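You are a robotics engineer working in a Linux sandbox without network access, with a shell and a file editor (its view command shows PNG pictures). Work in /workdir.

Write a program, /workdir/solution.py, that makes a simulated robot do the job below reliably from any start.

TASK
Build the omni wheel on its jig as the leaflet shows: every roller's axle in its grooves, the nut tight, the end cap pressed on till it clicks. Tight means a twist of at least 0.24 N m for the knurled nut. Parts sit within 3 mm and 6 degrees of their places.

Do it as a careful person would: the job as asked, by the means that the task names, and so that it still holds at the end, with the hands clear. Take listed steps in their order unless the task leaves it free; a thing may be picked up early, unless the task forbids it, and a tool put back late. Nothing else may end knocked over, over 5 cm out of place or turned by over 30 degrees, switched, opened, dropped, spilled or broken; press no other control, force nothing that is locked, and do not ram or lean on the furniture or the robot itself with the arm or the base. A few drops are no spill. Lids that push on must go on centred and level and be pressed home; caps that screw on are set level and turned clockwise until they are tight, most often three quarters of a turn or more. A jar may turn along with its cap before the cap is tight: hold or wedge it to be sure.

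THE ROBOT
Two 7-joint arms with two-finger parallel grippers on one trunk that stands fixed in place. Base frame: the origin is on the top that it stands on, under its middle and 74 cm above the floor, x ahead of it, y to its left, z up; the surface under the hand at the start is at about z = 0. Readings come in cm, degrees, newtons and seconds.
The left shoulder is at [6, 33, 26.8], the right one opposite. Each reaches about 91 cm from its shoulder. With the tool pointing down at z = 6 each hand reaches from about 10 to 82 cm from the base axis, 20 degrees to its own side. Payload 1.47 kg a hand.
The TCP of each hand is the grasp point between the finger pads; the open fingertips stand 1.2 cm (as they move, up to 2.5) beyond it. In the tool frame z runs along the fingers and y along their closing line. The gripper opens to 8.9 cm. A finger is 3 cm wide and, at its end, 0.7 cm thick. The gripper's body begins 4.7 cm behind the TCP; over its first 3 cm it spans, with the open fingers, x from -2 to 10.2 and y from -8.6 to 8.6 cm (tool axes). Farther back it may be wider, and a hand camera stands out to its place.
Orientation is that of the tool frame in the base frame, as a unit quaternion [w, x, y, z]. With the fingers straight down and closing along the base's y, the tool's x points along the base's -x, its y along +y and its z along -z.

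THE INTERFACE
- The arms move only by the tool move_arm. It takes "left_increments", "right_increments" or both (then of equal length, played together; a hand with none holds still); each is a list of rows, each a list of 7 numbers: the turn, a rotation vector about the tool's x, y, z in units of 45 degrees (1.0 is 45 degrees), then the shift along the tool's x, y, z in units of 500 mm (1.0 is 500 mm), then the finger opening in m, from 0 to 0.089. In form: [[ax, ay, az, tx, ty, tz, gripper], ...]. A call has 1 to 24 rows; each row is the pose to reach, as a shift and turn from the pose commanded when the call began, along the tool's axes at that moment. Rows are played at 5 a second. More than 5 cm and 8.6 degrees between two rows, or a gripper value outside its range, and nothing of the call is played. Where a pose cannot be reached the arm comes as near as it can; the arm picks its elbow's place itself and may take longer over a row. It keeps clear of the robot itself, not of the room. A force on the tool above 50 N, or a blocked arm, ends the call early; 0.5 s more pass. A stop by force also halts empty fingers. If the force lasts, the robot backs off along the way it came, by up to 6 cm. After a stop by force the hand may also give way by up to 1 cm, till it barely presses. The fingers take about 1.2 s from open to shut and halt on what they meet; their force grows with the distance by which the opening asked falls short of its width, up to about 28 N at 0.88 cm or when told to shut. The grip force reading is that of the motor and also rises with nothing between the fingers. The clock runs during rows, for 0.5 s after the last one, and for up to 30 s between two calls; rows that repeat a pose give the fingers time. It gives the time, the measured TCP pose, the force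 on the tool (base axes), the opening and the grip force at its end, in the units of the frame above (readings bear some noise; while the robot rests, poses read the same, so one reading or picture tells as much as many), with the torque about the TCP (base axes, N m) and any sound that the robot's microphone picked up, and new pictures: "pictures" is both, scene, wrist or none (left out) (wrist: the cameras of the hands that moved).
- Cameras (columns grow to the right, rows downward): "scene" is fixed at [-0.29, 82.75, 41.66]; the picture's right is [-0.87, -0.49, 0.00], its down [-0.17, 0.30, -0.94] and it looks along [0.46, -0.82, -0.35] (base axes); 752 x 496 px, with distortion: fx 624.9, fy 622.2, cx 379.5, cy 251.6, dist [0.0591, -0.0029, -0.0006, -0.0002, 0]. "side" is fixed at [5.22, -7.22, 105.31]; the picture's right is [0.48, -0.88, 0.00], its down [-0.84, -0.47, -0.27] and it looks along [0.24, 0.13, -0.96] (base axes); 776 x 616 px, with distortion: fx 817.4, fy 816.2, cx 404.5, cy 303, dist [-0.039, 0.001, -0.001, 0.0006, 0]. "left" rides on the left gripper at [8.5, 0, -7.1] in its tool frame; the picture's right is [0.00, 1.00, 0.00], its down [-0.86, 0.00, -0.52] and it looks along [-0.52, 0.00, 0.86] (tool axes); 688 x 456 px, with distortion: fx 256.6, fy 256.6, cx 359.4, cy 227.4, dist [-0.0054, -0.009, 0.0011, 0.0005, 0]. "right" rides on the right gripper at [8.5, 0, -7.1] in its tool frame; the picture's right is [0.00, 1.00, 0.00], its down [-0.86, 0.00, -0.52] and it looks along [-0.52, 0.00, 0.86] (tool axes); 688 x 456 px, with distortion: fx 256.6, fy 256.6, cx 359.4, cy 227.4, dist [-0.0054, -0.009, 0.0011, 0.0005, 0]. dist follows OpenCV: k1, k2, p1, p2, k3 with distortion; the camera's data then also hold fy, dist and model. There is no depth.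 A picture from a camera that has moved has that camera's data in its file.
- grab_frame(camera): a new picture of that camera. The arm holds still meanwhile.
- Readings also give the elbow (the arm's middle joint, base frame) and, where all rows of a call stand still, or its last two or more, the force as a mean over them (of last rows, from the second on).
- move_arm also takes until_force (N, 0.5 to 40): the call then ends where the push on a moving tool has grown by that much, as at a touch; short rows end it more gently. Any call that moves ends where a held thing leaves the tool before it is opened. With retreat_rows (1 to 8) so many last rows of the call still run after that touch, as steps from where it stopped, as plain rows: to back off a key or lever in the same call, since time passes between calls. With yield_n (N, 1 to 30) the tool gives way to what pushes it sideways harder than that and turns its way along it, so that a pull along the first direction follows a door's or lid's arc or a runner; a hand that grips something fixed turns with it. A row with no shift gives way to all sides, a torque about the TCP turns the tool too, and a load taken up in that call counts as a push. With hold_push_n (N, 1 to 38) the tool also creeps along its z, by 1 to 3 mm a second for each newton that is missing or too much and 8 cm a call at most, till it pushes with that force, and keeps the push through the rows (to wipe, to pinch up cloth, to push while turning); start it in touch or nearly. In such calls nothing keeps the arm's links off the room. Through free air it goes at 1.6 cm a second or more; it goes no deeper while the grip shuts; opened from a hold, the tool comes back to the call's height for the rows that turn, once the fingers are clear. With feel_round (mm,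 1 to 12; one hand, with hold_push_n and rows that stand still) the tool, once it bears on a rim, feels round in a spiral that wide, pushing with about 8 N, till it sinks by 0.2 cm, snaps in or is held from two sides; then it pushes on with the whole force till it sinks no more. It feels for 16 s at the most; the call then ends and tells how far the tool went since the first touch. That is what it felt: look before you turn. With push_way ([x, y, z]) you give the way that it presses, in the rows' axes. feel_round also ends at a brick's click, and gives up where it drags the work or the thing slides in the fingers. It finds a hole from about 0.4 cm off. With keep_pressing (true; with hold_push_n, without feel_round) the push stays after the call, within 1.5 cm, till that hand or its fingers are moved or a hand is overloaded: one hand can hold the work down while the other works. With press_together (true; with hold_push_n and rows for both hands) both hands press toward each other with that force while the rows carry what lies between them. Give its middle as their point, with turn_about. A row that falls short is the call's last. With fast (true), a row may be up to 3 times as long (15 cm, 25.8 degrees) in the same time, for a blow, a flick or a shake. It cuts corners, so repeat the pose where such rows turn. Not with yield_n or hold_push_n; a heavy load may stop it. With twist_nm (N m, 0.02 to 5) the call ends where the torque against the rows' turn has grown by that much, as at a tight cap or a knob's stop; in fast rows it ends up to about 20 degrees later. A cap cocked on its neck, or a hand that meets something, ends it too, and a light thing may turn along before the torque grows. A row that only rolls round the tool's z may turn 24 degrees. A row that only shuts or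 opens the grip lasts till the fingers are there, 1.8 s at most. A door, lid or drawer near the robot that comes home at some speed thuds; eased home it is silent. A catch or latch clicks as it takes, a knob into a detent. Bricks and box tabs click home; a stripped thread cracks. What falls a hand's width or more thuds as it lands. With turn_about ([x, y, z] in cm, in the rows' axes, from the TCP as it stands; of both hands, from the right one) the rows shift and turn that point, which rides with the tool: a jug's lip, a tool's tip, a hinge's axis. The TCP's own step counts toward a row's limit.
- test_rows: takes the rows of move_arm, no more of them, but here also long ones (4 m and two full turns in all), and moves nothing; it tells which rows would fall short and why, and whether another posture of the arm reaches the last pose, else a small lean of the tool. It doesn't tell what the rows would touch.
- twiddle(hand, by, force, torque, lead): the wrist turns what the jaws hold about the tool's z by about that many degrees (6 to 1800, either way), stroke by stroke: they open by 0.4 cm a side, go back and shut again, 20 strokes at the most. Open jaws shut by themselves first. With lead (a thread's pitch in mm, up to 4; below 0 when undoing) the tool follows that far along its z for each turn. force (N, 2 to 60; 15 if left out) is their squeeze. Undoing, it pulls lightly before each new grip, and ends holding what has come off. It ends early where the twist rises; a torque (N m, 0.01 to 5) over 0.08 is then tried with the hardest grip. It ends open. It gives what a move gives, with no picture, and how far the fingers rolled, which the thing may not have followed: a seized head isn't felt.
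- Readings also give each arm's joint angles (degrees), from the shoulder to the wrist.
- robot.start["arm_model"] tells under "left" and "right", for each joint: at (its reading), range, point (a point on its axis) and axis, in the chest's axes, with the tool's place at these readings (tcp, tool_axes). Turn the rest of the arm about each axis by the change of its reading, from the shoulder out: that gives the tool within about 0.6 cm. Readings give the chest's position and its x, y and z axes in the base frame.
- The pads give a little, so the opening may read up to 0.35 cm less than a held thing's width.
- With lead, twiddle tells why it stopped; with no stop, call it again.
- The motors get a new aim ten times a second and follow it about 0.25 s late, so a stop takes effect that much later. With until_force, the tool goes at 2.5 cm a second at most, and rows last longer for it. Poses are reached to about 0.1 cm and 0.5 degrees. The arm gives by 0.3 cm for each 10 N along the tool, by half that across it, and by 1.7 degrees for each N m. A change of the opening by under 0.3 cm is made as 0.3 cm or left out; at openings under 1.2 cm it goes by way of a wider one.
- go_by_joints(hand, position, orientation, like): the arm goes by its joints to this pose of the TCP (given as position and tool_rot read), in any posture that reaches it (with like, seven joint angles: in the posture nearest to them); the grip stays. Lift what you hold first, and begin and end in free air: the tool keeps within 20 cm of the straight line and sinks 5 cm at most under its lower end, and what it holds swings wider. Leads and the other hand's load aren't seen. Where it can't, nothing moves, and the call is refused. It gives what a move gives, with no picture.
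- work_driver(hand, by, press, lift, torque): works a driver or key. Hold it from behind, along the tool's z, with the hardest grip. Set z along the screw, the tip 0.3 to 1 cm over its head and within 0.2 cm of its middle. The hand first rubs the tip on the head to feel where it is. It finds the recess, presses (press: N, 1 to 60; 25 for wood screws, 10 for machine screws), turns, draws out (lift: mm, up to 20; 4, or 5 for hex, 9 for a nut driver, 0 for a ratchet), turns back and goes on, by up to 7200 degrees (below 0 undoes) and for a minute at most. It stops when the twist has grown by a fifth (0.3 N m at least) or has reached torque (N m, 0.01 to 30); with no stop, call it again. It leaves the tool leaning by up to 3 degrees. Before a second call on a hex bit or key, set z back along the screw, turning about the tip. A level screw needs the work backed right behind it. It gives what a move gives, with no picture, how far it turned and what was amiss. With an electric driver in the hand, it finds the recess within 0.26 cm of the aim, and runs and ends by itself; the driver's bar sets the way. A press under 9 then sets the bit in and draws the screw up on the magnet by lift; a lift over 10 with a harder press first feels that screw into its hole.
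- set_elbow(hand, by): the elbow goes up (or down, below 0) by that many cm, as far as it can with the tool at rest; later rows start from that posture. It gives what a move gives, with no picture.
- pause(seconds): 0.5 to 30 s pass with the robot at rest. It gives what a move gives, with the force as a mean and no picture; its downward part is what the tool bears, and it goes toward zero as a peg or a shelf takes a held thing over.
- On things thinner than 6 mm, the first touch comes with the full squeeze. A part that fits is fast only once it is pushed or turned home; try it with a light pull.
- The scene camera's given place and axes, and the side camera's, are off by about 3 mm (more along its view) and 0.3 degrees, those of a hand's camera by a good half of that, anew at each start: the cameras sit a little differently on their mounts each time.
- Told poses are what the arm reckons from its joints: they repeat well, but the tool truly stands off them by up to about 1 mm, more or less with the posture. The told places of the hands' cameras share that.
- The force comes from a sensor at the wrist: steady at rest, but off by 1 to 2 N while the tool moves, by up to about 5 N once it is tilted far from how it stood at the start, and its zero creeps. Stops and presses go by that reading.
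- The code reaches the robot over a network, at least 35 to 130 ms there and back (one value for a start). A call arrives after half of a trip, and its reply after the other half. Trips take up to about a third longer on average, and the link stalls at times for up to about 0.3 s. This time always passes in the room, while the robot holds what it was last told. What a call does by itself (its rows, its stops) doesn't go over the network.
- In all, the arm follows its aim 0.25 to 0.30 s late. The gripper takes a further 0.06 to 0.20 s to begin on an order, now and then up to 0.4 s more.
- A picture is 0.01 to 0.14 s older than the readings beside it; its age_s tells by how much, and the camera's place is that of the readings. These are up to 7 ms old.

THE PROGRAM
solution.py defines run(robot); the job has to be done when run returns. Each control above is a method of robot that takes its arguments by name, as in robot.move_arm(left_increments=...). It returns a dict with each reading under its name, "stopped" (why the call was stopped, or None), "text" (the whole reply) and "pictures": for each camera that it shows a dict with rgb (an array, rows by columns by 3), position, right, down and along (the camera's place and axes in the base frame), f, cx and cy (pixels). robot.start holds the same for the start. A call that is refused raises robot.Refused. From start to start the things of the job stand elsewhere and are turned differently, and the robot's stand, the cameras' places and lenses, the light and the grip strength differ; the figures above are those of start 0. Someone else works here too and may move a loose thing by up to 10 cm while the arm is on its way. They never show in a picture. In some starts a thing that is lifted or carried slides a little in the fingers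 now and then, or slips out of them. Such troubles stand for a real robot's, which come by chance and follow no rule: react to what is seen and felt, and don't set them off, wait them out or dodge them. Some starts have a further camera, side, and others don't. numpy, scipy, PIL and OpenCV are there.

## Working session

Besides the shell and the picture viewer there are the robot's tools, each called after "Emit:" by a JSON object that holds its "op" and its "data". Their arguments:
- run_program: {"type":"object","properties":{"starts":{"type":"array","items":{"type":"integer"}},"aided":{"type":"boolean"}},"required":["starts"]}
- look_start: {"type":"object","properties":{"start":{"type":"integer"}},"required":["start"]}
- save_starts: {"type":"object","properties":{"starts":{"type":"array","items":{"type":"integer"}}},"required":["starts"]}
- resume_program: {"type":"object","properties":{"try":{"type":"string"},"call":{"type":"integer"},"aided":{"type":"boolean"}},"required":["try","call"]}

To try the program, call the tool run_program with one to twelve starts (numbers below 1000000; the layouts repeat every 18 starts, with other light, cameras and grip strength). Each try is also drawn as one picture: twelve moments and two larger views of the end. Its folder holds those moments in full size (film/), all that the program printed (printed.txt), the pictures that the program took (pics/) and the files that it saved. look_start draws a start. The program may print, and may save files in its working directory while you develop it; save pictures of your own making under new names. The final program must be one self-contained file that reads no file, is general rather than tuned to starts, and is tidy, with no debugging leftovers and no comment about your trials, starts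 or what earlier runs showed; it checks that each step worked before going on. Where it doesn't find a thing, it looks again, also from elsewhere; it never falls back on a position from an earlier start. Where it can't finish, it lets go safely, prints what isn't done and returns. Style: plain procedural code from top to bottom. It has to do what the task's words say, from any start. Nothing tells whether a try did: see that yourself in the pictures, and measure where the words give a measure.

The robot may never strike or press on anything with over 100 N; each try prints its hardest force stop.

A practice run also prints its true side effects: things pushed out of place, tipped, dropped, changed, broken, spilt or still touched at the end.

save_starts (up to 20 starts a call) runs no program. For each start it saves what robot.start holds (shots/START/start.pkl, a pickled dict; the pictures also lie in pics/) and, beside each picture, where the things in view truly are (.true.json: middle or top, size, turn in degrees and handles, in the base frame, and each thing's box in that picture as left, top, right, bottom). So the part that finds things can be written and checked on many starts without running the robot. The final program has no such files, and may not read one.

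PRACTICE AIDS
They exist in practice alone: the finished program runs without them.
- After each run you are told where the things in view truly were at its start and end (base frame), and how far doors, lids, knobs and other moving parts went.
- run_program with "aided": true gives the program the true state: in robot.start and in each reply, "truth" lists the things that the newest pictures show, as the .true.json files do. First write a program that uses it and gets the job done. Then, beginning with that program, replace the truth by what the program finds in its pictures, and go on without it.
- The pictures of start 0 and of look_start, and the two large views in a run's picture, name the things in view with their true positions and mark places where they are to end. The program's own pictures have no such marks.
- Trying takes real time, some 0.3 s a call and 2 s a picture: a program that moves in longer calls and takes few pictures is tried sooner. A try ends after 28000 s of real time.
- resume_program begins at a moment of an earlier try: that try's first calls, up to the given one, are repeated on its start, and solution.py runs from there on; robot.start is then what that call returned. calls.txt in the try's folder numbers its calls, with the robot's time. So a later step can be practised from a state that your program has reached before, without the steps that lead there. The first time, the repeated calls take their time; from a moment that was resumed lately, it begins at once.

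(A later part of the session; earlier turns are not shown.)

```bash
cd /workdir && ls && ls runs | tail -30 && wc -l src/*.py && python3 dev/ev.py '038_*' | cut -c1-220 | head -150
```

```text
__pycache__
dev
pics
runs
shots
solution.py
src
start0
033_start62
033_start64
033_start65
033_start66
034_start64
035_start64
036_start100
036_start101
036_start102
036_start103
036_start104
036_start105
036_start106
036_start107
036_start108
036_start109
036_start110
036_start111
037_start120
037_start122
037_start128
037_start133
038_start140
038_start141
038_start142
038_start143
038_start144
038_start145
038_start146
038_start147
   75 src/a_base.py
  166 src/b_shapes.py
  276 src/c_arms.py
   95 src/d_camera.py
  209 src/e_fit.py
  139 src/f_survey.py
  358 src/g_pick.py
  174 src/h_place.py
  115 src/i_finish.py
  108 src/z_run.py
 1715 total
== 038_start140
59 move_arm stopped=stopped in row 5 (right hand): the held thing left the tool; the commanded pose is now the measured one
59 LOST roller (19.69 10.28 17.88 y93.6 t5.4)
456 travel: detour left [38.9 -48.5 -27. 134. -19.9 90.9 -160.2]
468 NOTE posture go_by_joints right [-21.9 -57.4 49.3 154.6 12.5 78. 98.4] gap 5.1 asked [25. -18. 3. 142. 30. 68. -121.]
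468 go_by_joints stopped=stopped (right hand): the held thing left the tool; the commanded pose is now the measured one | heard: thud | stopped (right hand): the held thing left the tool; th
473 LOST outer spider (27.78 -28.28 20.23 y-94.2 t151.9)
520 grip [0.03 0.02 0.41 0.25 0.75 0.02] merit 0.88 0 | true-est [-0.01 0.02 -0.05] dyaw -0.2 tilt 1
541 move_arm stopped=stopped in row 3 (left hand): the held thing left the tool; the commanded pose is now the measured one
542 LOST washer (44.32 26.15 20.00 y60.0 t179.8)
578 NOTE plan anew [0.02 0.07 0. 0. -0. 29.28] 2.0
619 placed [0.03 -0.04 -0.05 -0.49 -0.43 19.88] merit 0.71 | true-est [-0.02 0. 0.05] dyaw 0.1 tilt 0
638 move_arm stopped=stopped in row 4 (left hand): it sank and bears again, or is held from two sides; the commanded pose is now the measured one | the left tool went since the first touch: 
   repeats: {'travel:detourleft[]': 2}
== 038_start141
95 pick (38.41 13.59 -0.00 y9.2 t0.0) -> (38.14 13.55 -0.00 y-16.2 t0.0) merit 0.04 | true-est [0.36 -2.85 0.27] dyaw 27.2 tilt 8
95 LOST hub (38.14 13.55 -0.00 y-16.2 t0.0)
116 NOTE FORCED DROP hub [37.83 10.52 20.]
118 LOST hub (31.41 5.80 20.00 y-171.7 t179.9)
168 pick (38.00 13.00 0.00 y90.0 t0.0) -> (38.18 12.10 -0.04 y92.4 t5.5) merit 0.33 | true-est [-0. -0.42 0.03] dyaw 1.6 tilt 0
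168 LOST hub (38.18 12.10 -0.04 y92.4 t5.5)
182 NOTE FORCED DROP hub [30.1 5.4 20.04]
183 move_arm stopped=None | heard: thud
199 pick (34.22 -14.09 -0.00 y-1.9 t0.0) -> (34.45 -14.29 0.00 y-0.9 t0.0) merit 0.20 | true-est [-0.05 -0.51 0.04] dyaw -0.1 tilt 0
199 LOST middle spider (34.45 -14.29 0.00 y-0.9 t0.0)
232 grip [-0.13 0.02 -0.02 0.6 -1.17 0.16] merit 0.43 0 | true-est [-0.08 -0.22 0.25] dyaw -0.4 tilt 26
244 NOTE plan anew [-0.17 -0.83 -0.07 -3.91 0.92 -2.14] 2.0
259 grip [0.17 0.03 -0.21 -0.77 4.39 0.23] merit 0.57 9 | true-est [-0.07 -0.11 -0.07] dyaw 0.1 tilt 4
286 NOTE FORCED DROP inner spider [20.24 -11.23 20.02]
287 move_arm stopped=None | heard: thud
288 LOST inner spider (22.68 -3.64 20.00 y14.3 t179.8)
326 NOTE FORCED DROP inner spider [22.86 -3.55 19.97]
328 LOST inner spider (24.95 4.10 19.98 y179.9 t179.9)
753 placed [0.06 -0.05 -0.09 -0.84 -0.51 20.41] merit 0.66 | true-est [0.02 -0.05 0.09] dyaw -0.0 tilt 0
773 move_arm stopped=stopped in row 4 (left hand): it sank and bears again, or is held from two sides; the commanded pose is now the measured one | the left tool went since the first touch: 
   repeats: {'pick(yt)>(yt)merit|tru': 4, 'LOSThub(yt)': 4}
== 038_start142
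0 park: no way right 1 [81.2 -28.7 -51.4 128.9 -23.3 71.5 -138.7]
535 placed [0.01 -0.02 -0. -0.31 0.16 18.87] merit 0.67 | true-est [0.07 -0.02 0.] dyaw 0.2 tilt 0
554 move_arm stopped=stopped in row 4 (left hand): it sank and bears again, or is held from two sides; the commanded pose is now the measured one | the left tool went since the first touch: 
   repeats: {}
== 038_start143
114 wiggle to 1.38 F [-1.1, 0.2, 4.2] M [0.01, 0.13, 0.0] w 2.20
117 feel to -0.04 F [-0.2, 0.5, 0.2] M [-0.02, 0.06, -0.01] w 2.20
135 NOTE FORCED DROP inner spider [27.3 2.31 19.99]
137 LOST inner spider (31.01 9.38 19.92 y126.4 t179.8)
199 placed [-0.09 -0.03 0.4 -0. 0.3 0.4] merit 0.66 | true-est [0.01 0.01 0.05] dyaw 0.3 tilt 26
199 NOTE not seated
249 placed [-0.11 0.05 0.47 0. -0.29 1.] merit 0.63 | true-est [-0.06 0.02 -0.02] dyaw -0.6 tilt 50
249 NOTE not seated
300 placed [-0.1 0.06 0.46 -0. 0.72 0.96] merit 0.65 | true-est [-0.03 0.02 -0.01] dyaw -0.5 tilt 48
300 NOTE not seated
732 move_arm stopped=stopped in row 1 (right hand): the held thing left the tool; the commanded pose is now the measured one
732 LOST roller (24.41 -8.65 6.93 y179.8 t-5.0)
853 NOTE FORCED DROP roller [28.66 7.67 19.98]
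854 move_arm stopped=None | heard: thud
855 LOST roller (30.09 15.48 19.97 y-0.6 t-4.4)
   repeats: {'placed[]merit|trueest[': 13, 'NOTEnotseated': 13}
== 038_start144
0 park: no way right 1 [60.6 -22.5 -21.9 118.3 -8.3 82.9 -138.6]
82 NOTE FORCED DROP roller [31.92 12.31 20.01]
83 move_arm stopped=None | heard: thud
84 LOST roller (31.37 4.37 20.04 y-171.7 t1.3)
104 NOTE FORCED DROP hub [38.58 10.15 20.]
105 move_arm stopped=None | heard: thud
106 LOST hub (31.35 6.63 20.01 y162.8 t179.8)
119 pick (45.32 1.06 1.46 y90.1 t-0.8) -> (44.88 0.72 1.60 y79.4 t-14.5) merit 0.02 | true-est [-2.68 -0.92 -0.2] dyaw 33.6 tilt 123
119 LOST roller (44.88 0.72 1.60 y79.4 t-14.5)
171 NOTE not reached [-0.18 1.2 2.33 -0.42 -0.16 -0.07] F [1.6, 0.9, 2.3] M [-0.08, 0.19, -0.09] w 3.77
180 pick (45.21 7.97 2.35 y147.4 t101.4) -> (45.41 7.91 2.03 y149.0 t98.1) merit 0.44 | true-est [0.03 -0.34 0.11] dyaw -37.0 tilt 102
182 NOTE not reached [-0.31 1.44 2.26 -0.08 0.07 -0.21] F [0.5, 0.3, 1.3] M [-0.06, 0.1, -0.06] w 3.68
233 pick (46.51 7.40 2.46 y35.1 t96.8) -> (46.60 7.69 2.58 y30.1 t101.9) merit 0.29 | true-est [-0.7 -0.28 -0.15] dyaw -10.1 tilt 102
233 LOST hub (46.60 7.69 2.58 y30.1 t101.9)
247 LOST hub (46.65 7.34 2.89 y36.4 t96.1)
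   repeats: {'pick(yt)>(yt)merit|tru': 4}
== 038_start145
60 NOTE FORCED DROP roller [26.15 3.23 20.03]
62 LOST roller (34.16 3.12 20.01 y-174.2 t0.6)
132 NOTE FORCED DROP roller [16.36 0.61 19.98]
133 move_arm stopped=None | heard: thud
134 LOST roller (15.79 -7.38 20.00 y19.2 t0.2)
168 wiggle to 1.45 F [0.5, 0.6, 3.9] M [0.09, 0.01, 0.01] w 2.21
171 feel to 0.15 F [0.4, -0.1, 0.4] M [0.07, 0.0, 0.02] w 2.21
413 NOTE plan anew [0.02 -0.06 0.24 3.53 -13.87 -1.48] -0.1
553 NOTE FORCED DROP nut [30.84 4.44 19.99]
555 LOST nut (27.50 -2.74 20.05 y-74.2 t180.0)
609 REFUSED go_by_joints it found no way there; nothing moved
614 travel: detour left [35.9 -36.2 -9.9 140.8 13.6 110.1 -149.7]
641 pick (30.35 3.07 8.79 y-2.4 t8.9) -> (30.28 3.09 8.98 y-2.1 t6.3) merit 0.32 | true-est [-0.05 0.02 0.13] dyaw -23.9 tilt 35
641 LOST nut (30.28 3.09 8.98 y-2.1 t6.3)
   repeats: {'REFUSEDgo_by_jointsitf': 58, 'travel:detourleft[]': 4}
== 038_start146
60 NOTE FORCED DROP roller [33.72 0.9 19.96]
61 move_arm stopped=None | heard: thud
62 LOST roller (30.73 -6.53 19.95 y15.7 t0.5)
97 NOTE FORCED DROP roller [28.08 -0.53 19.99]
98 move_arm stopped=None | heard: thud
99 LOST roller (29.66 -8.37 19.94 y-122.8 t1.1)
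455 NOTE FORCED DROP roller [36.73 -0.13 19.94]
456 move_arm stopped=None | heard: thud
457 LOST roller (29.24 2.64 20.00 y-85.2 t6.2)
640 placed [0.02 -0. -0.01 0.85 -0.57 19.28] merit 0.70 | true-est [-0.01 0.01 0.01] dyaw 0.7 tilt 0
659 move_arm stopped=stopped in row 4 (left hand): it sank and bears again, or is held from two sides; the commanded pose is now the measured one | the left tool went since the first touch: 
   repeats: {}
== 038_start147
103 NOTE FORCED DROP hub [34.77 8.38 19.97]
104 move_arm stopped=None | heard: thud
105 LOST hub (27.60 4.79 20.01 y-171.7 t179.9)
138 wiggle to 0.22 F [-4.6, 0.2, 3.3] M [0.03, 0.29, 0.01] w 2.20
384 move_arm stopped=None | right hand out of reach, approached as far as the arm can: row 5 (row 5: the arm is stretched; short by 1.8 cm and 0.0 degrees)
385 move_arm stopped=None | right hand out of reach, approached as far as the arm can: row 1 (row 1: the arm is stretched; short by 0.9 cm and 0.0 degrees)
414 NOTE FORCED DROP roller [25.41 29.26 19.96]
415 move_arm stopped=None | heard: thud
416 LOST roller (27.48 21.56 19.94 y-0.1 t0.3)
484 NOTE FORCED DROP outer spider [32.84 -10.25 19.95]
485 move_arm stopped=None | heard: thud
486 LOST outer spider (30.98 -2.59 19.99 y-155.8 t179.8)
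560 NOTE FORCED DROP washer [40.31 15.51 19.95]
562 LOST washer (34.41 10.23 20.01 y-105.0 t179.9)
647 placed [-0.01 0.02 0.03 -0.11 -0.13 15.26] merit 0.75 | true-est [0. -0.04 -0.03] dyaw -0.2 tilt 0
667 move_arm stopped=stopped in row 4 (right hand): it sank and bears again, or is held from two sides; the commanded pose is now the measured one | the right tool went since the first touch
   repeats: {'move_armstopped=None|h': 4}
```

```bash
cd /workdir && grep -c LEANT runs/038*/joints.txt; cat src/a_base.py src/b_shapes.py
```

```text
runs/038_start140/joints.txt:0
runs/038_start141/joints.txt:0
runs/038_start142/joints.txt:0
runs/038_start143/joints.txt:0
runs/038_start144/joints.txt:0
runs/038_start145/joints.txt:0
runs/038_start146/joints.txt:0
runs/038_start147/joints.txt:0
"""Builds the omni wheel on its jig. Lengths are in cm, angles in degrees, poses are 4 x 4 matrices."""
import functools
import itertools
import math

import cv2
import numpy as np
from numpy.linalg import inv, norm
from scipy.spatial import cKDTree
from scipy.spatial.transform import Rotation

HANDS = ("left", "right")
DOWN = np.diag([-1.0, 1.0, -1.0, 1.0])  # fingers down, camera looking along x
NOW = {}     # the robot, its newest readings, and for each hand its opening and what it holds
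ARM = {}     # kinematics of each arm
MOUNT = {}   # pose of each hand's camera in its tool frame
ROOM = {}    # the wall on the right and the leaflet
THINGS = []  # what has been found: kind, pose, and whether it is built in
TRIED = []   # grips that have been tried: hand and tool pose


# ---------------------------------------------------------------- poses

def pose(place=(0, 0, 0), yaw=0, pitch=0, roll=0):
    T = np.eye(4)
    T[:3, :3] = Rotation.from_euler("ZYX", [yaw, pitch, roll], degrees=True).as_matrix()
    T[:3, 3] = place
    return T


def put(T, points):
    return np.asarray(points) @ T[:3, :3].T + T[:3, 3]


def nudged(T, step, axes=np.eye(3)):
    """T shifted by step[:3] and turned about its own origin by step[3:], both along the given axes."""
    step = np.r_[step, np.zeros(6 - len(step))]
    out = T.copy()
    out[:3, 3] += axes @ step[:3]
    out[:3, :3] = Rotation.from_rotvec(axes @ step[3:], degrees=True).as_matrix() @ T[:3, :3]
    return out


def raised(T, height):
    return nudged(T, [0, 0, height])


def step_between(A, B, axes=np.eye(3)):
    """The step that nudges A into B."""
    turn = Rotation.from_matrix(B[:3, :3] @ A[:3, :3].T).as_rotvec(degrees=True)
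    return np.r_[axes.T @ (B[:3, 3] - A[:3, 3]), axes.T @ turn]


def yaw_of(T):
    return math.degrees(math.atan2(T[1, 0], T[0, 0]))


def tool(hand):
    T = pose(NOW["reply"][hand + "_position"] + NOW[hand]["offset"])
    T[:3, :3] = Rotation.from_quat(np.roll(NOW["reply"][hand + "_tool_rot"], -1)).as_matrix()
    return T


def joints(hand):
    return np.array(NOW["reply"][hand + "_joint angles"], float)


def width(hand):
    return NOW["reply"][hand + "_width"]


def other(hand):
    return HANDS[hand == "left"]


# ---------------------------------------------------------------- shapes of the parts and the gripper

CELL = 0.025
SEAT = 4.84  # from the wheel's axis to a roller's axle


def circle(radius, count=48):
    angle = np.arange(count) * 2 * np.pi / count
    return np.c_[np.cos(angle), np.sin(angle)] * np.reshape(radius, (-1, 1))


def oblong(x, y, offset=(0, 0)):
    return np.array([[x, y], [-x, y], [-x, -y], [x, -y]]) + offset


def star(yaw, grooves=False):
    """Outline of a spider's layer with a notch for a roller toward yaw."""
    groove = [(4.6, 2.42), (4.6, 3.06), (5.07, 3.06), (5.07, 2.42)] * grooves
    half = np.array([(1.99, 1.1), (3.39, 2.42), *groove, (5.38, 2.42), (5.38, 3.09)])
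    arm = np.vstack([half, [(4.3, 4.3)], half[::-1, ::-1]])
    return np.vstack([arm @ pose(yaw=yaw + 90 * k)[:2, :2].T for k in range(4)])


def spider(low, high, yaw, grooves=False):
    hole, floor = oblong(1.14, 1.14), high - 0.39 * grooves
    return [(star(yaw), low, floor, hole)] + [(star(yaw, True), floor, high, hole)] * grooves


def barrel(z):
    return 1.39 - 0.48 * (z / 2.33) ** 2


# Each thing as flat slabs (outline, bottom, top, hole) and turned pieces (radius against height, bore).
SLABS = {
    "jig": [(oblong(5.37, 5.37), 0, 0.81, None), (oblong(0.44, 0.44), 2.75, 4.15, None)],
    "hub": [(oblong(1.085, 1.085), 0.58, 5.89, None)],
    "inner spider": spider(0, 1.65, 0, True),
    "middle spider": spider(0, 1.27, 0) + spider(1.27, 2.92, 45, True),
    "outer spider": spider(0, 0.9, 45),
    "nut": [(circle([1.77, 1.58] * 12, 24), 0, 1.39, circle(0.61, 24))],
    "rest": [(oblong(2.5, 0.8), 0, 1.0, None)],
    "tray": [(oblong(9.2, 3.2), 0, 0.3, None)] + [(oblong(9.2, 0.4, (0, y)), 0.3, 2.2, None) for y in (-2.8, 2.8)],
}
TURNED = {
    "jig": [([(2.2, 0.81), (2.2, 2.75)], 0)],
    "hub": [([(2.3, 0), (2.3, 0.58)], 0), ([(0.5, 5.89), (0.5, 9.06)], 0)],
    "washer": [([(1.9, 0), (1.9, 0.4)], 0.64)],
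    "rest": [([(0.5, 1.0), (0.5, 1.7)], 0)],
    "wheel": [([(6.3, 3.3), (6.3, 9.2)], 0), ([(1.8, 9.2), (1.8, 12.2)], 0)],
    "cap": [([(1.09, 0), (1.09, 1.16)], 0), ([(1.09, 1.16), (0.7, 1.59)], 0)],
    "roller": [([(barrel(z), z) for z in np.linspace(-2.33, 2.33, 15)], 0),
               ([(0.15, -3.0), (0.15, -2.33)], 0), ([(0.15, 2.33), (0.15, 3.0)], 0)],
}


def line_points(a, b):
    count = max(1, int(norm(b - a) / 0.2))
    points = a + ((np.arange(count) + 0.5) / count)[:, None] * (b - a)
    return np.c_[points, np.tile((b - a) / norm(b - a), (count, 1))]


def solid_at(model, points):
    cell = np.clip((points - model["low"]) / CELL + 0.5, 0, model["last"]).astype(np.intp)
    return (model["plan"][cell[..., 1], cell[..., 0]] & model["levels"][cell[..., 2]]) > 0


@functools.cache
def shape(kind):
    """A thing's volume, its sharp edges (point and direction), its round flanks and points all over its skin."""
    slabs, edges, flanks = list(SLABS.get(kind, [])), [], []
    rims = [(loop, z) for border, low, high, hole in slabs for loop in (border, hole) for z in (low, high)]
    for border, low, high, hole in slabs:
        for corner in [*border, *(hole if hole is not None and len(hole) == 4 else [])]:
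            edges.append(line_points(np.r_[corner, low], np.r_[corner, high]))
    for profile, bore in TURNED.get(kind, []):
        hole = circle(bore, 24) if bore else None
        rims += [(loop, z) for r, z in (profile[0], profile[-1]) for loop in (circle(r, int(10 + 22 * r)), hole)]
        for (r0, z0), (r1, z1) in itertools.pairwise(profile):
            slabs.append((circle(min(r0, r1)), z0, z1, hole))
            side = line_points(np.array([r0, z0]), np.array([r1, z1]))
            flanks += [(r, z, (r1 - r0) / (z1 - z0)) for r, z in side[:, :2]]
    corners = np.array([(*p, z) for border, low, high, _ in slabs for p in border for z in (low, high)])
    model = {"low": corners.min(0) - 0.1, "high": corners.max(0) + 0.1, "flanks": np.reshape(flanks, (-1, 3)),
             "frame": pose(pitch=90 * (kind == "roller"))}
    size = np.ceil((model["high"] - model["low"]) / CELL).astype(int)
    model.update(last=size - 1, plan=np.zeros(size[1::-1], np.uint32), levels=np.zeros(size[2], np.uint32))
    heights = model["low"][2] + CELL * np.arange(size[2])
    for bit, (border, low, high, hole) in enumerate(slabs):
        loops = [np.round((loop - model["low"][:2]) / CELL).astype(np.int32)
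                 for loop in (border, hole) if loop is not None]
        mask = cv2.erode(cv2.fillPoly(np.zeros(size[1::-1], np.uint8), loops, 1), np.ones((3, 3)))
        model["plan"] |= mask.astype(np.uint32) << bit
        model["levels"] |= ((heights > low - 0.001) & (heights < high + 0.001)).astype(np.uint32) << bit
    level = np.vstack([line_points(np.r_[a, z], np.r_[b, z]) for loop, z in rims if loop is not None
                       for a, b in zip(loop, np.roll(loop, -1, 0))])
    across = np.cross(level[:, 3:], [0, 0, 0.09])
    around = sum(solid_at(model, level[:, :3] + s * across + [0, 0, up]) for s in (-1, 1) for up in (-0.09, 0.09))
    model["edges"] = np.vstack(edges + [level[(around % 2 == 1) | (kind in ("roller", "cap"))]])
    grid = np.stack(np.meshgrid(*[np.arange(a + 0.16, b, 0.22) for a, b in zip(model["low"], model["high"])]), -1)
    grid = grid[solid_at(model, grid)]
    buried = np.all([solid_at(model, grid + d) for d in 0.23 * np.r_[np.eye(3), -np.eye(3)]], 0)
    model["skin"] = np.random.default_rng(0).permutation(np.vstack([grid[~buried], model["edges"][:, :3]]))
    return model


def skin(thing):
    model = shape(thing["kind"])
    return put(thing["pose"] @ model["frame"], model["skin"])


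def outline(kind, T, eye):
    """Points and directions of the edges that the thing may show to this eye."""
    model = shape(kind)
    T = T @ model["frame"]
    eye, (r, z, slope), edges = put(inv(T), eye), model["flanks"].T, [model["edges"]]
    spread = (r + slope * (eye[2] - z)) / max(1e-6, norm(eye[:2]))
    for side in (1, -1):
        angle = math.atan2(eye[1], eye[0]) + side * np.arccos(np.clip(spread, -1, 1))
        points = np.c_[r * np.cos(angle), r * np.sin(angle), z]
        along = np.cross(np.c_[np.cos(angle), np.sin(angle), -slope], points - eye)
        edges.append(np.c_[points, along / norm(along, axis=1)[:, None]][abs(spread) < 1])
    edges = np.vstack(edges)
    if kind in ("washer", "hub"):  # steel mirrors what is around it, which wipes out the edges at its foot
        on_flange = (edges[:, 2] <= 0.8) & (norm(edges[:, :2], axis=1) <= 1.6) & (kind == "hub")
        edges = edges[(edges[:, 2] > 0.39) & ~on_flange]
    return put(T, edges[:, :3]), edges[:, 3:] @ T[:3, :3].T


def crossing(points, eye, low, high):
    """Where the sight lines from points (0) to the eye (1) enter and leave a box."""
    ray = eye - points + 1e-9
    a, b = (low - points) / ray, (high - points) / ray
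    return np.maximum(np.minimum(a, b).max(-1), 0), np.minimum(np.maximum(a, b).min(-1), 1)


def hides(kind, T, points, eye):
    model = shape(kind)
    back = inv(T @ model["frame"])
    points, eye = put(back, points), put(back, eye)
    enter, leave = crossing(points, eye, model["low"], model["high"])
    enter = np.maximum(enter, 0.06 / norm(eye - points, axis=1))
    hidden = leave > enter
    share = enter[hidden, None] + (leave - enter)[hidden, None] * np.linspace(0, 1, 40) ** 1.5
    hidden[hidden] = solid_at(model, points[hidden, None] + share[..., None] * (eye - points[hidden, None])).any(1)
    return hidden


def fingertip(opening):
    """How far the fingertips stand beyond the TCP; they swing on links."""
    return math.sqrt(5.7 ** 2 - (opening / 2 - 0.75) ** 2) - 3.17


def gripper_boxes(opening):
    """The gripper as boxes in the tool frame: their low corners and their high corners."""
    y, z = opening / 2, fingertip(opening)
    knuckle = 5.2 + 0.4 * opening
    half = [(-1.5, y, z - 1.4, 1.5, y + 0.72, z), (-1.5, y, z - 4.6, 1.5, y + 1.3, z - 1.4),
            (-2, 0, -7.5, 2, knuckle, -4.3), (-2.8, 0, -18, 2.8, 5.2, -6.5)]
    for k in range(4):
        out, depth = np.interp([k, k + 1], [0, 4], [y + 1.3, knuckle]), np.interp(k, [0, 4], [z - 3.7, -4.3])
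        half.append((-1.7, out[0] - 1.5, -4.3, 1.7, out[1], depth))
    boxes = np.array(half + [(a, -e, c, d, -b, f) for a, b, c, d, e, f in half]
                     + [(6.8, -1.6, -10, 10.3, 1.6, -5.5), (2, -1, -14, 7, 1, -8.5), (-5, -2, -18, -2, 2, -7)])
    return boxes[:, :3], boxes[:, 3:]
```

```bash
cd /workdir && cat src/c_arms.py src/d_camera.py
```

```text
# ---------------------------------------------------------------- arms

# Balls that enclose the right arm (the left is its mirror): link, place from the shoulder at zero angles, radius.
LINK_BALLS = np.array([
    [1, 0, 7, 0, 5.2], [1, 0, 7, 8, 5.2], [1, 0, 3.5, 13, 5], [1, 0, 0, 18, 5], [2, 2, 0, 24, 5],
    [2, 5.25, 0, 29.3, 5.2], [3, 5.25, -8, 29.3, 5.5], [3, 1.5, -7.5, 35, 5.2], [3, -2.5, -4, 41, 4.8],
    [3, -2.5, 0, 46, 4.5], [4, -2.5, -1, 52, 4.3], [4, -2.5, -5, 58, 4], [4, -2.5, -6, 63.5, 4.3],
    [5, -2.5, 0, 63.5, 4.3], [5, -10.1, 0, 62, 4.5], [5, -10.1, 0, 68, 4.3]])
TOOL_BALLS = np.array([[0, 0, -14, 4.3], [0, 0, -8.5, 4], [8.7, 0, -8, 2.3], [5.5, 0, -10.5, 1.5],
                       [-3.5, 0, -10, 2.3], [0, 4.5, -6, 2.2], [0, -4.5, -6, 2.2], [0, 0, 0, 2.5]])
RADII = np.r_[LINK_BALLS[:, 4], TOOL_BALLS[:, 3]]
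BERTH = np.r_[np.full(len(RADII) - 3, 2.4), 3.9, 3.9, 2.4]  # what the robot keeps between these and its other arm
HIGH = 20   # height of the TCP at which a hand and its load pass over everything on the table
REAR = -24  # the elbows stay ahead of this x


def load_arms(start):
    chest, axes = np.array(start["chest position"], float), np.array(start["chest axes"], float).T
    for hand, told in start["arm_model"].items():
        axis = np.array(told["axis"]) @ axes.T
        ARM[hand] = {"at": np.array(told["at"]), "range": np.array(told["range"]).T,
                     "point": np.array(told["point"]) @ axes.T + chest, "axis": axis / norm(axis, axis=1)[:, None],
                     "tcp": axes @ told["tcp"] + chest, "tool": axes @ np.array(told["tool_axes"]).T}
        point, axis, tcp, R, _ = [part[0] for part in forward(hand, np.zeros((1, 7)))]
        ARM[hand].update(at=np.zeros(7), point=point, axis=axis, tcp=tcp, tool=R,
                         balls=point[0] + LINK_BALLS[:, 1:4] * [1, 1 if hand == "right" else -1, 1])


def forward(hand, q):
    """Joint points, joint axes, TCP, tool axes and link turns for the postures q (n x 7)."""
    arm, n = ARM[hand], len(q)
    R, shift = np.tile(np.eye(3), (n, 1, 1)), np.zeros((n, 3))
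    points, axes, turns = np.empty((n, 7, 3)), np.empty((n, 7, 3)), np.empty((n, 7, 3, 3))
    angles = np.radians(q - arm["at"])[..., None, None]
    for i, (point, (x, y, z)) in enumerate(zip(arm["point"], arm["axis"])):
        points[:, i], axes[:, i] = R @ point + shift, R @ arm["axis"][i]
        K = np.array([[0, -z, y], [z, 0, -x], [-y, x, 0]])
        R = turns[:, i] = R @ (np.eye(3) + np.sin(angles[:, i]) * K + (1 - np.cos(angles[:, i])) * (K @ K))
        shift = points[:, i] - R @ point
    return points, axes, R @ arm["tcp"] + shift, R @ arm["tool"], turns


def reach(hand, q, T, rounds):
    """Moves the postures q by the least joint motion to the tool pose T; also tells which got there."""
    for _ in range(rounds):
        points, axes, tcp, R, _ = forward(hand, q)
        miss = np.c_[(T[:3, 3] - tcp) / 30, Rotation.from_matrix(T[:3, :3] @ R.transpose(0, 2, 1)).as_rotvec()]
        J = np.concatenate([np.cross(axes, tcp[:, None] - points) / 30, axes], 2)
        dq = np.degrees(J @ np.linalg.solve(J.transpose(0, 2, 1) @ J + 1e-3 * np.eye(6), miss[..., None]))[..., 0]
        q = np.clip(q + dq * np.minimum(1, 25 / (abs(dq).max(1, keepdims=True) + 1e-9)), *ARM[hand]["range"])
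    return q, norm(miss, axis=1) < 3e-3


def arm_balls(hand, q):
    points, _, tcp, R, turns = forward(hand, q)
    k = LINK_BALLS[:, 0].astype(int)
    links = points[:, k] + np.einsum("nkij,kj->nki", turns[:, k], ARM[hand]["balls"] - ARM[hand]["point"][k])
    return np.concatenate([links, tcp[:, None] + TOOL_BALLS[:, :3] @ R.transpose(0, 2, 1)], 1)


def rod_distance(points, a, b):
    a, along = np.array(a, float), np.subtract(b, a)
    t = np.clip((points - a) @ along / (along @ along), 0, 1)
    return norm(points - a - t[..., None] * along, axis=-1)


def room_distance(points):
    """Distance of points from the walls, the unseen room behind, the leaflet, and the mast with its foot and plate."""
    x, y, z = np.moveaxis(put(inv(ROOM["leaflet"]), points), -1, 0)
    board = np.maximum.reduce([0.587 * z - 0.81 * x, abs(y) - 21, z - 26.5])
    foot = np.maximum(norm(points[..., :2] - [-0.6, 0], axis=-1) - 5.0, points[..., 2] - 8)
    plate = abs(points - [-3, 0, 9.7]) - [10, 2.5, 1.4]
    return np.minimum.reduce([board, 20.5 - x, points[..., 1] - ROOM["wall"], points[..., 0] - REAR, foot,
                              norm(np.maximum(plate, 0), axis=-1) + np.minimum(plate.max(-1), 0),
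                              rod_distance(points, [-1, 0, 11], [-19, 0, 80]) - 2.3])


def arm_clearance(hand, q):
    """For each posture, the least gap between the arm and the room, the robot and the parts' height.
    Down among the parts the gripper is left to gripper_gap()."""
    balls, links = arm_balls(hand, q), len(LINK_BALLS)
    gap = room_distance(balls)
    gap[:, links:] += np.where(balls[:, -1:, 2] < HIGH - 3, 6, 1)
    gap[:, :links] = np.minimum(gap[:, :links], balls[:, :links, 2] - 11)
    for side in HANDS:
        shoulder, k = ARM[side]["point"][0], 8 * (side == hand)
        column = rod_distance(balls, shoulder * [1, 1, 0], shoulder) - 5.2 - BERTH * (side != hand)
        gap[:, k:] = np.minimum(gap, column)[:, k:]
    gap[:, 12:] = np.minimum(gap[:, 12:], (norm(balls[:, 12:, None] - balls[:, None, :4], axis=-1) - RADII[:4]).min(2))
    return (gap - RADII).min(1)


def gap_between_arms(hand, q, q_other):
    distance = norm(arm_balls(hand, q)[:, :, None] - arm_balls(other(hand), q_other[None])[0], axis=-1)
    return (distance - RADII - RADII[:, None] - np.maximum(BERTH, BERTH[:, None])).min((1, 2))


def posture_cost(hand, q):
    low, high = ARM[hand]["range"]
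    slack, gap = np.minimum(q - low, high - q) - [0, 0, 0, 6, 0, 0, 0], arm_clearance(hand, q)
    return ((np.maximum(0, 15 - slack) ** 2).sum(1) / 10 + 3 * np.maximum(0, 5 - gap) ** 2
            + 1000 * ((gap < 0.5) | (slack.min(1) < 3)))


def postures(hand, poses):
    """Chains of postures in which the arm follows the poses, best first, with their costs."""
    aim = poses[0][:3, 3] - ARM[hand]["point"][0]
    bearing = math.degrees(math.atan2(aim[1], aim[0])) * (1 if hand == "right" else -1)
    seeds = [[bearing + turn, raise_by, -turn * k, 130, -0.3 * turn, 70, roll] for turn in range(-100, 101, 20)
             for raise_by, k in ((-20, 1), (20, 1), (-50, 0.7)) for roll in (-100, 100)]
    first, ok = reach(hand, np.array([joints(hand)] + seeds), poses[0], 24)
    chain = [first[ok]]
    if not ok.any():
        return [], np.zeros(0)
    cost = posture_cost(hand, chain[0])
    for T in poses[1:]:
        q, ok = reach(hand, chain[-1], T, 7)
        chain, cost = chain + [q], np.maximum(cost, posture_cost(hand, q) + 1000 * ~ok)
    cost += (abs(chain[0][:, 2]) + abs(chain[0][:, 4])) / 20 + abs(chain[0] - joints(hand)).sum(1) / 60
    order = [i for i in np.argsort(cost) if cost[i] < 1000]
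    return np.stack(chain, 1)[order], cost[order]


def call(name, **arguments):
    NOW["reply"] = getattr(NOW["robot"], name)(**arguments)
    NOW["heard"] += "".join(line for line in NOW["reply"]["text"].splitlines() if line.startswith("heard"))
    return NOW["reply"]


def aimed(hand):
    return NOW[hand]["aim"]


def note_aim(hand, T):
    """Keeps the pose that the arm has been sent to: rows count from it, and the measured pose scatters round it."""
    miss = step_between(T, tool(hand))
    log("      aim", hand, miss) if 0.14 < norm(miss[:3]) else None  # dbg
    NOW[hand]["aim"] = T if norm(miss[:3]) < 0.25 and norm(miss[3:]) < 1.5 else tool(hand)


def move(hand, T, opening=None, step=3.0, turn=7, rest=0, **options):
    """Moves the tool along a straight line to T, or holds it still for None. Tells why it stopped early, if so."""
    if opening is not None:
        NOW[hand]["opening"] = opening
    while True:
        here = aimed(hand)
        way = np.zeros(6) if T is None else step_between(here, T, here[:3, :3])
        count = max(1, math.ceil(max(norm(way[:3]) / step, norm(way[3:]) / turn)))
        shares = np.minimum(1, np.arange(1, count + rest + 1) / count)[:24]
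        rows = [[*(way[3:] * s / 45), *(way[:3] * s / 50), NOW[hand]["opening"] / 100] for s in shares]
        reply = call("move_arm", **{hand + "_increments": np.array(rows).tolist()}, **options)
        stopped = reply["stopped"] or ("out of reach" if "out of reach" in reply["text"] else None)
        share = put(inv(here), tool(hand)[:3, 3]) @ way[:3] / (way[:3] @ way[:3] + 1e-9) if stopped else shares[-1]
        on_line = "hold_push_n" not in options and (not stopped or "row's line" in stopped)
        note_aim(hand, nudged(here, share * way, here[:3, :3]) if on_line else tool(hand))
        if stopped or count <= 24 or norm(step_between(here, tool(hand))) < 1:
            return stopped


def grip(hand, opening):
    move(hand, None, opening, rest=2)


def gap_on_line(hand, T):
    """The least clearance of the arm if the tool goes straight to T."""
    here, q, gaps = aimed(hand), joints(hand)[None], []
    for share in np.linspace(0.2, 1, 5):
        q, ok = reach(hand, q, nudged(here, share * step_between(here, T)), 6)
        gaps.append(arm_clearance(hand, q)[0] - 9 * (not ok[0]))
    return min(gaps)


def lift(hand):
    """Raises the hand to the height for travelling: straight up, or aslant if the arm needs the room."""
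    if aimed(hand)[2, 3] < HIGH - 0.5:
        ends = [nudged(above(aimed(hand)), [*shift, 0]) for shift in [(0, 0), *circle(2, 8), *circle(4, 8)]]
        end = next((T for T in ends if gap_on_line(hand, T) > 0), None)
        log("NOTE lift aslant", None if end is None else (end - ends[0])[:2, 3]) if end is not ends[0] else None  # dbg
        move(hand, max(ends, key=lambda T: gap_on_line(hand, T)) if end is None else end)


def way_to(hand, chain):
    """The postures from the present one to the end of a chain, or None if the room or the parts are in the way."""
    way = joints(hand) + np.linspace(0, 1, 21)[:, None] * (chain[0] - joints(hand))
    gap, heights = arm_clearance(hand, way), forward(hand, way)[2][:, 2]
    if gap.min() > min(1, gap[0] - 0.1, gap[-1] - 0.1) and heights.min() > min(HIGH, heights[0]) - 2.5:
        return np.vstack([way, chain[1:]])
    return None


def clear_of_other(hand, way, q_other):
    gap = gap_between_arms(hand, way, q_other)
    return gap.min() > min(0.5, gap[0] - 0.1) and gap[-1] > 0.5


def swing(hand, T, q):
    if NOW[hand]["thing"] and not holds(hand):
        return False
    try:
        call("go_by_joints", hand=hand, position=(T[:3, 3] - NOW[hand]["offset"]).tolist(), like=q.tolist(),
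             orientation=np.roll(Rotation.from_matrix(T[:3, :3]).as_quat(), 1).tolist())
    except NOW["robot"].Refused:
        return False
    note_aim(hand, T)
    return norm(step_between(tool(hand), T)[:3]) < 1


def rest_poses(hand):
    side = 1 if hand == "left" else -1
    return [pose([33, 35 * side, 33]) @ DOWN, pose([30, 33 * side, 66], 0, -40) @ DOWN]


def swing_to(hand, T, passing=None):
    """Goes by the joints to T in the best posture with a clear way there that also clears the other arm's postures."""
    for chain in postures(hand, [T])[0]:
        if arm_clearance(hand, chain)[0] > 1.5 and (passing is None or clear_of_other(other(hand), passing, chain[0])):
            way = way_to(hand, chain)
            if way is not None and clear_of_other(hand, way, joints(other(hand))) and swing(hand, T, chain[0]):
                return True
    return False


def park(hand, passing=None):
    """Takes a hand out of the way; if postures of the other arm are given, out of their way too."""
    if passing is None and any(norm((tool(hand) - T)[:3, 3]) < 2 for T in rest_poses(hand)):
        return True
    lift(hand)
    for attempt in range(3 if passing is None else 1):
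        log("park: no way", hand, attempt, joints(hand)) if attempt else None  # dbg
        if attempt == 2:
            move(hand, above_middle(hand))
        if attempt > 0:
            swing_to(hand, aimed(hand))
        if any(swing_to(hand, T, passing) for T in rest_poses(hand)):
            return True
    return False


def above(T):
    return raised(T, max(0, HIGH - T[2, 3]))


def above_middle(hand):
    """The tool as it is turned now, high over the middle of the table."""
    return nudged(tool(hand), [28, 0, 28] - tool(hand)[:3, 3])


def travel(hand, *poses):
    """Brings the tool over the table to above the first pose, ready to go on through all of them."""
    poses = [above(poses[0]), *poses]
    if not len(postures(hand, poses)[0]):
        return False
    park(other(hand))
    lift(hand)
    for detour in (None, rest_poses(hand)[0], pose([30, 0, 30]) @ DOWN):
        if NOW[hand]["thing"] and not holds(hand):
            break
        if detour is not None:
            log("travel: detour", hand, joints(hand))  # dbg
            if not go_over(hand, [detour]):
                continue
        if go_over(hand, poses):
            return True
    return False


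def go_over(hand, poses):
    """Goes by the joints to the first pose, in a posture that suits the others too; the other arm makes room."""
    ways = [way for chain in postures(hand, poses)[0][:25] for way in [way_to(hand, chain)] if way is not None]
    clear = [way for way in ways if clear_of_other(hand, way, joints(other(hand)))]
    if any(swing(hand, poses[0], way[20]) for way in clear[:4]):
        return True
    log("go over: making room", hand, len(ways), len(clear))  # dbg
    return any(park(other(hand), way) and swing(hand, poses[0], way[20]) for way in ways[:5])


# ---------------------------------------------------------------- pictures

def told_camera(picture):
    T = pose(picture["position"])
    T[:3, :3] = Rotation.from_matrix(np.array([picture["right"], picture["down"], picture["along"]]).T).as_matrix()
    return T


def load_cameras(start):
    for hand in HANDS:
        MOUNT[hand] = inv(tool(hand)) @ told_camera(start["pictures"][hand])
        NOW[hand]["told mount"] = MOUNT[hand]


def gradients(image):
    return [cv2.Sobel(image, -1, dx, 1 - dx, ksize=3, scale=1 / 8) for dx in (1, 0)]


def edge_field(image, floor):
    """Direction of the edges as a vector at twice their angle: of length 1 at clear edges, 0 on even ground."""
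    gx, gy = gradients(image)
    xx, yy, xy = [(a * b).sum(2) for a, b in ((gx, gx), (gy, gy), (gx, gy))]
    return np.dstack([xx - yy, 2 * xy]) / (xx + yy + (floor * (image.mean(2) + 0.15)) ** 2)[..., None]


def between(values, low, high, soft):
    return np.clip(np.minimum(values - low, high - values) / soft + 0.5, 0, 1)


def colour_maps(hand, image):
    """How well each pixel fits each colour, judged against the table as this hand's camera first saw it."""
    level = np.log(image + 0.03)
    red, blue, light = level[..., 0] - level[..., 1], level[..., 2] - level[..., 1], level.mean(2)
    if "table" not in NOW[hand]:
        counts, bins = np.histogram(red[:len(red) // 2], 100, (-0.5, 0.5))
        table = abs(red - bins[counts.argmax()] - 0.005) < 0.03
        NOW[hand]["table"] = [np.median(channel[table]) for channel in (red, blue, light)]
    red, blue = red - NOW[hand]["table"][0], blue - NOW[hand]["table"][1]
    table = between(red, -0.1, 0.065, 0.04) * between(blue, -0.12, 0.12, 0.05)
    light = light - (np.median(light[table > 0.9]) if table.mean() > 0.05 else NOW[hand]["table"][2])
    neutral = between(red, 0.065, 0.24, 0.04) * between(blue, -0.06, 0.3, 0.05)
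    return {"table": table,
            "grey": neutral * between(light, -0.55, 9, 0.2),
            "dark": neutral * between(light, -9, -0.42, 0.2),
            "steel": neutral * between(light, -0.95, 9, 0.2),
            "wood": between(red, 0.21, 0.5, 0.05) * between(blue, -0.5, -0.04, 0.05),
            "blue": between(blue, 0.38, 9, 0.2),
            "orange": between(red, 0.48, 1.1, 0.1) * between(blue, -9, -0.22, 0.1),
            "red": between(red, 0.55, 9, 0.2) * between(blue, -0.22, 0.3, 0.1)}


def make_view(hand, picture):
    T = tool(hand)
    T[:3, :3] = told_camera(picture)[:3, :3] @ NOW[hand]["told mount"][:3, :3].T
    image = cv2.GaussianBlur(picture["rgb"].astype(np.float32) / 255, (0, 0), 0.7)
    return {"hand": hand, "tool": T, "opening": width(hand), "lens": picture, "image": image,
            "gradients": gradients(image), "colours": colour_maps(hand, image)}


def look(hand):
    return make_view(hand, NOW["robot"].grab_frame(camera=hand)["pictures"][hand])


def camera(view):
    return view["tool"] @ MOUNT[view["hand"]]


def project(view, points):
    lens = view["lens"]
    x, y, z = np.moveaxis(put(inv(camera(view)), points), -1, 0)
    x, y = [np.clip(c / np.maximum(z, 1e-3), -1.7, 1.7) for c in (x, y)]
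    k1, k2, p1, p2, k3 = lens["dist"]
    r2 = np.minimum(x * x + y * y, 3.2)
    scale = 1 + r2 * (k1 + r2 * (k2 + r2 * k3))
    return np.stack([lens["f"] * (x * scale + 2 * p1 * x * y + p2 * (r2 + 2 * x * x)) + lens["cx"],
                     lens["fy"] * (y * scale + 2 * p2 * x * y + p1 * (r2 + 2 * y * y)) + lens["cy"]], -1)


def sample(image, pixels):
    pixels = pixels.astype(np.float32)
    return cv2.remap(image, pixels if pixels.ndim == 3 else pixels[None], None, cv2.INTER_LINEAR).reshape(
        *pixels.shape[:-1], *image.shape[2:])


def in_sight(view, points):
    """Whether points lie in the picture and not behind the gripper."""
    pixels = project(view, points)
    seen = np.all((pixels > 4) & (pixels < np.array(view["image"].shape[1::-1]) - 5), -1)
    low, high = gripper_boxes(view["opening"])
    enter, leave = crossing(put(inv(view["tool"]), points[seen])[:, None], MOUNT[view["hand"]][:3, 3],
                            low[:-3] - [0.1, 0, 0], high[:-3] + [0.1, 0, 0.1])
    seen[seen] = ~(leave > enter).any(1)
    return seen
```

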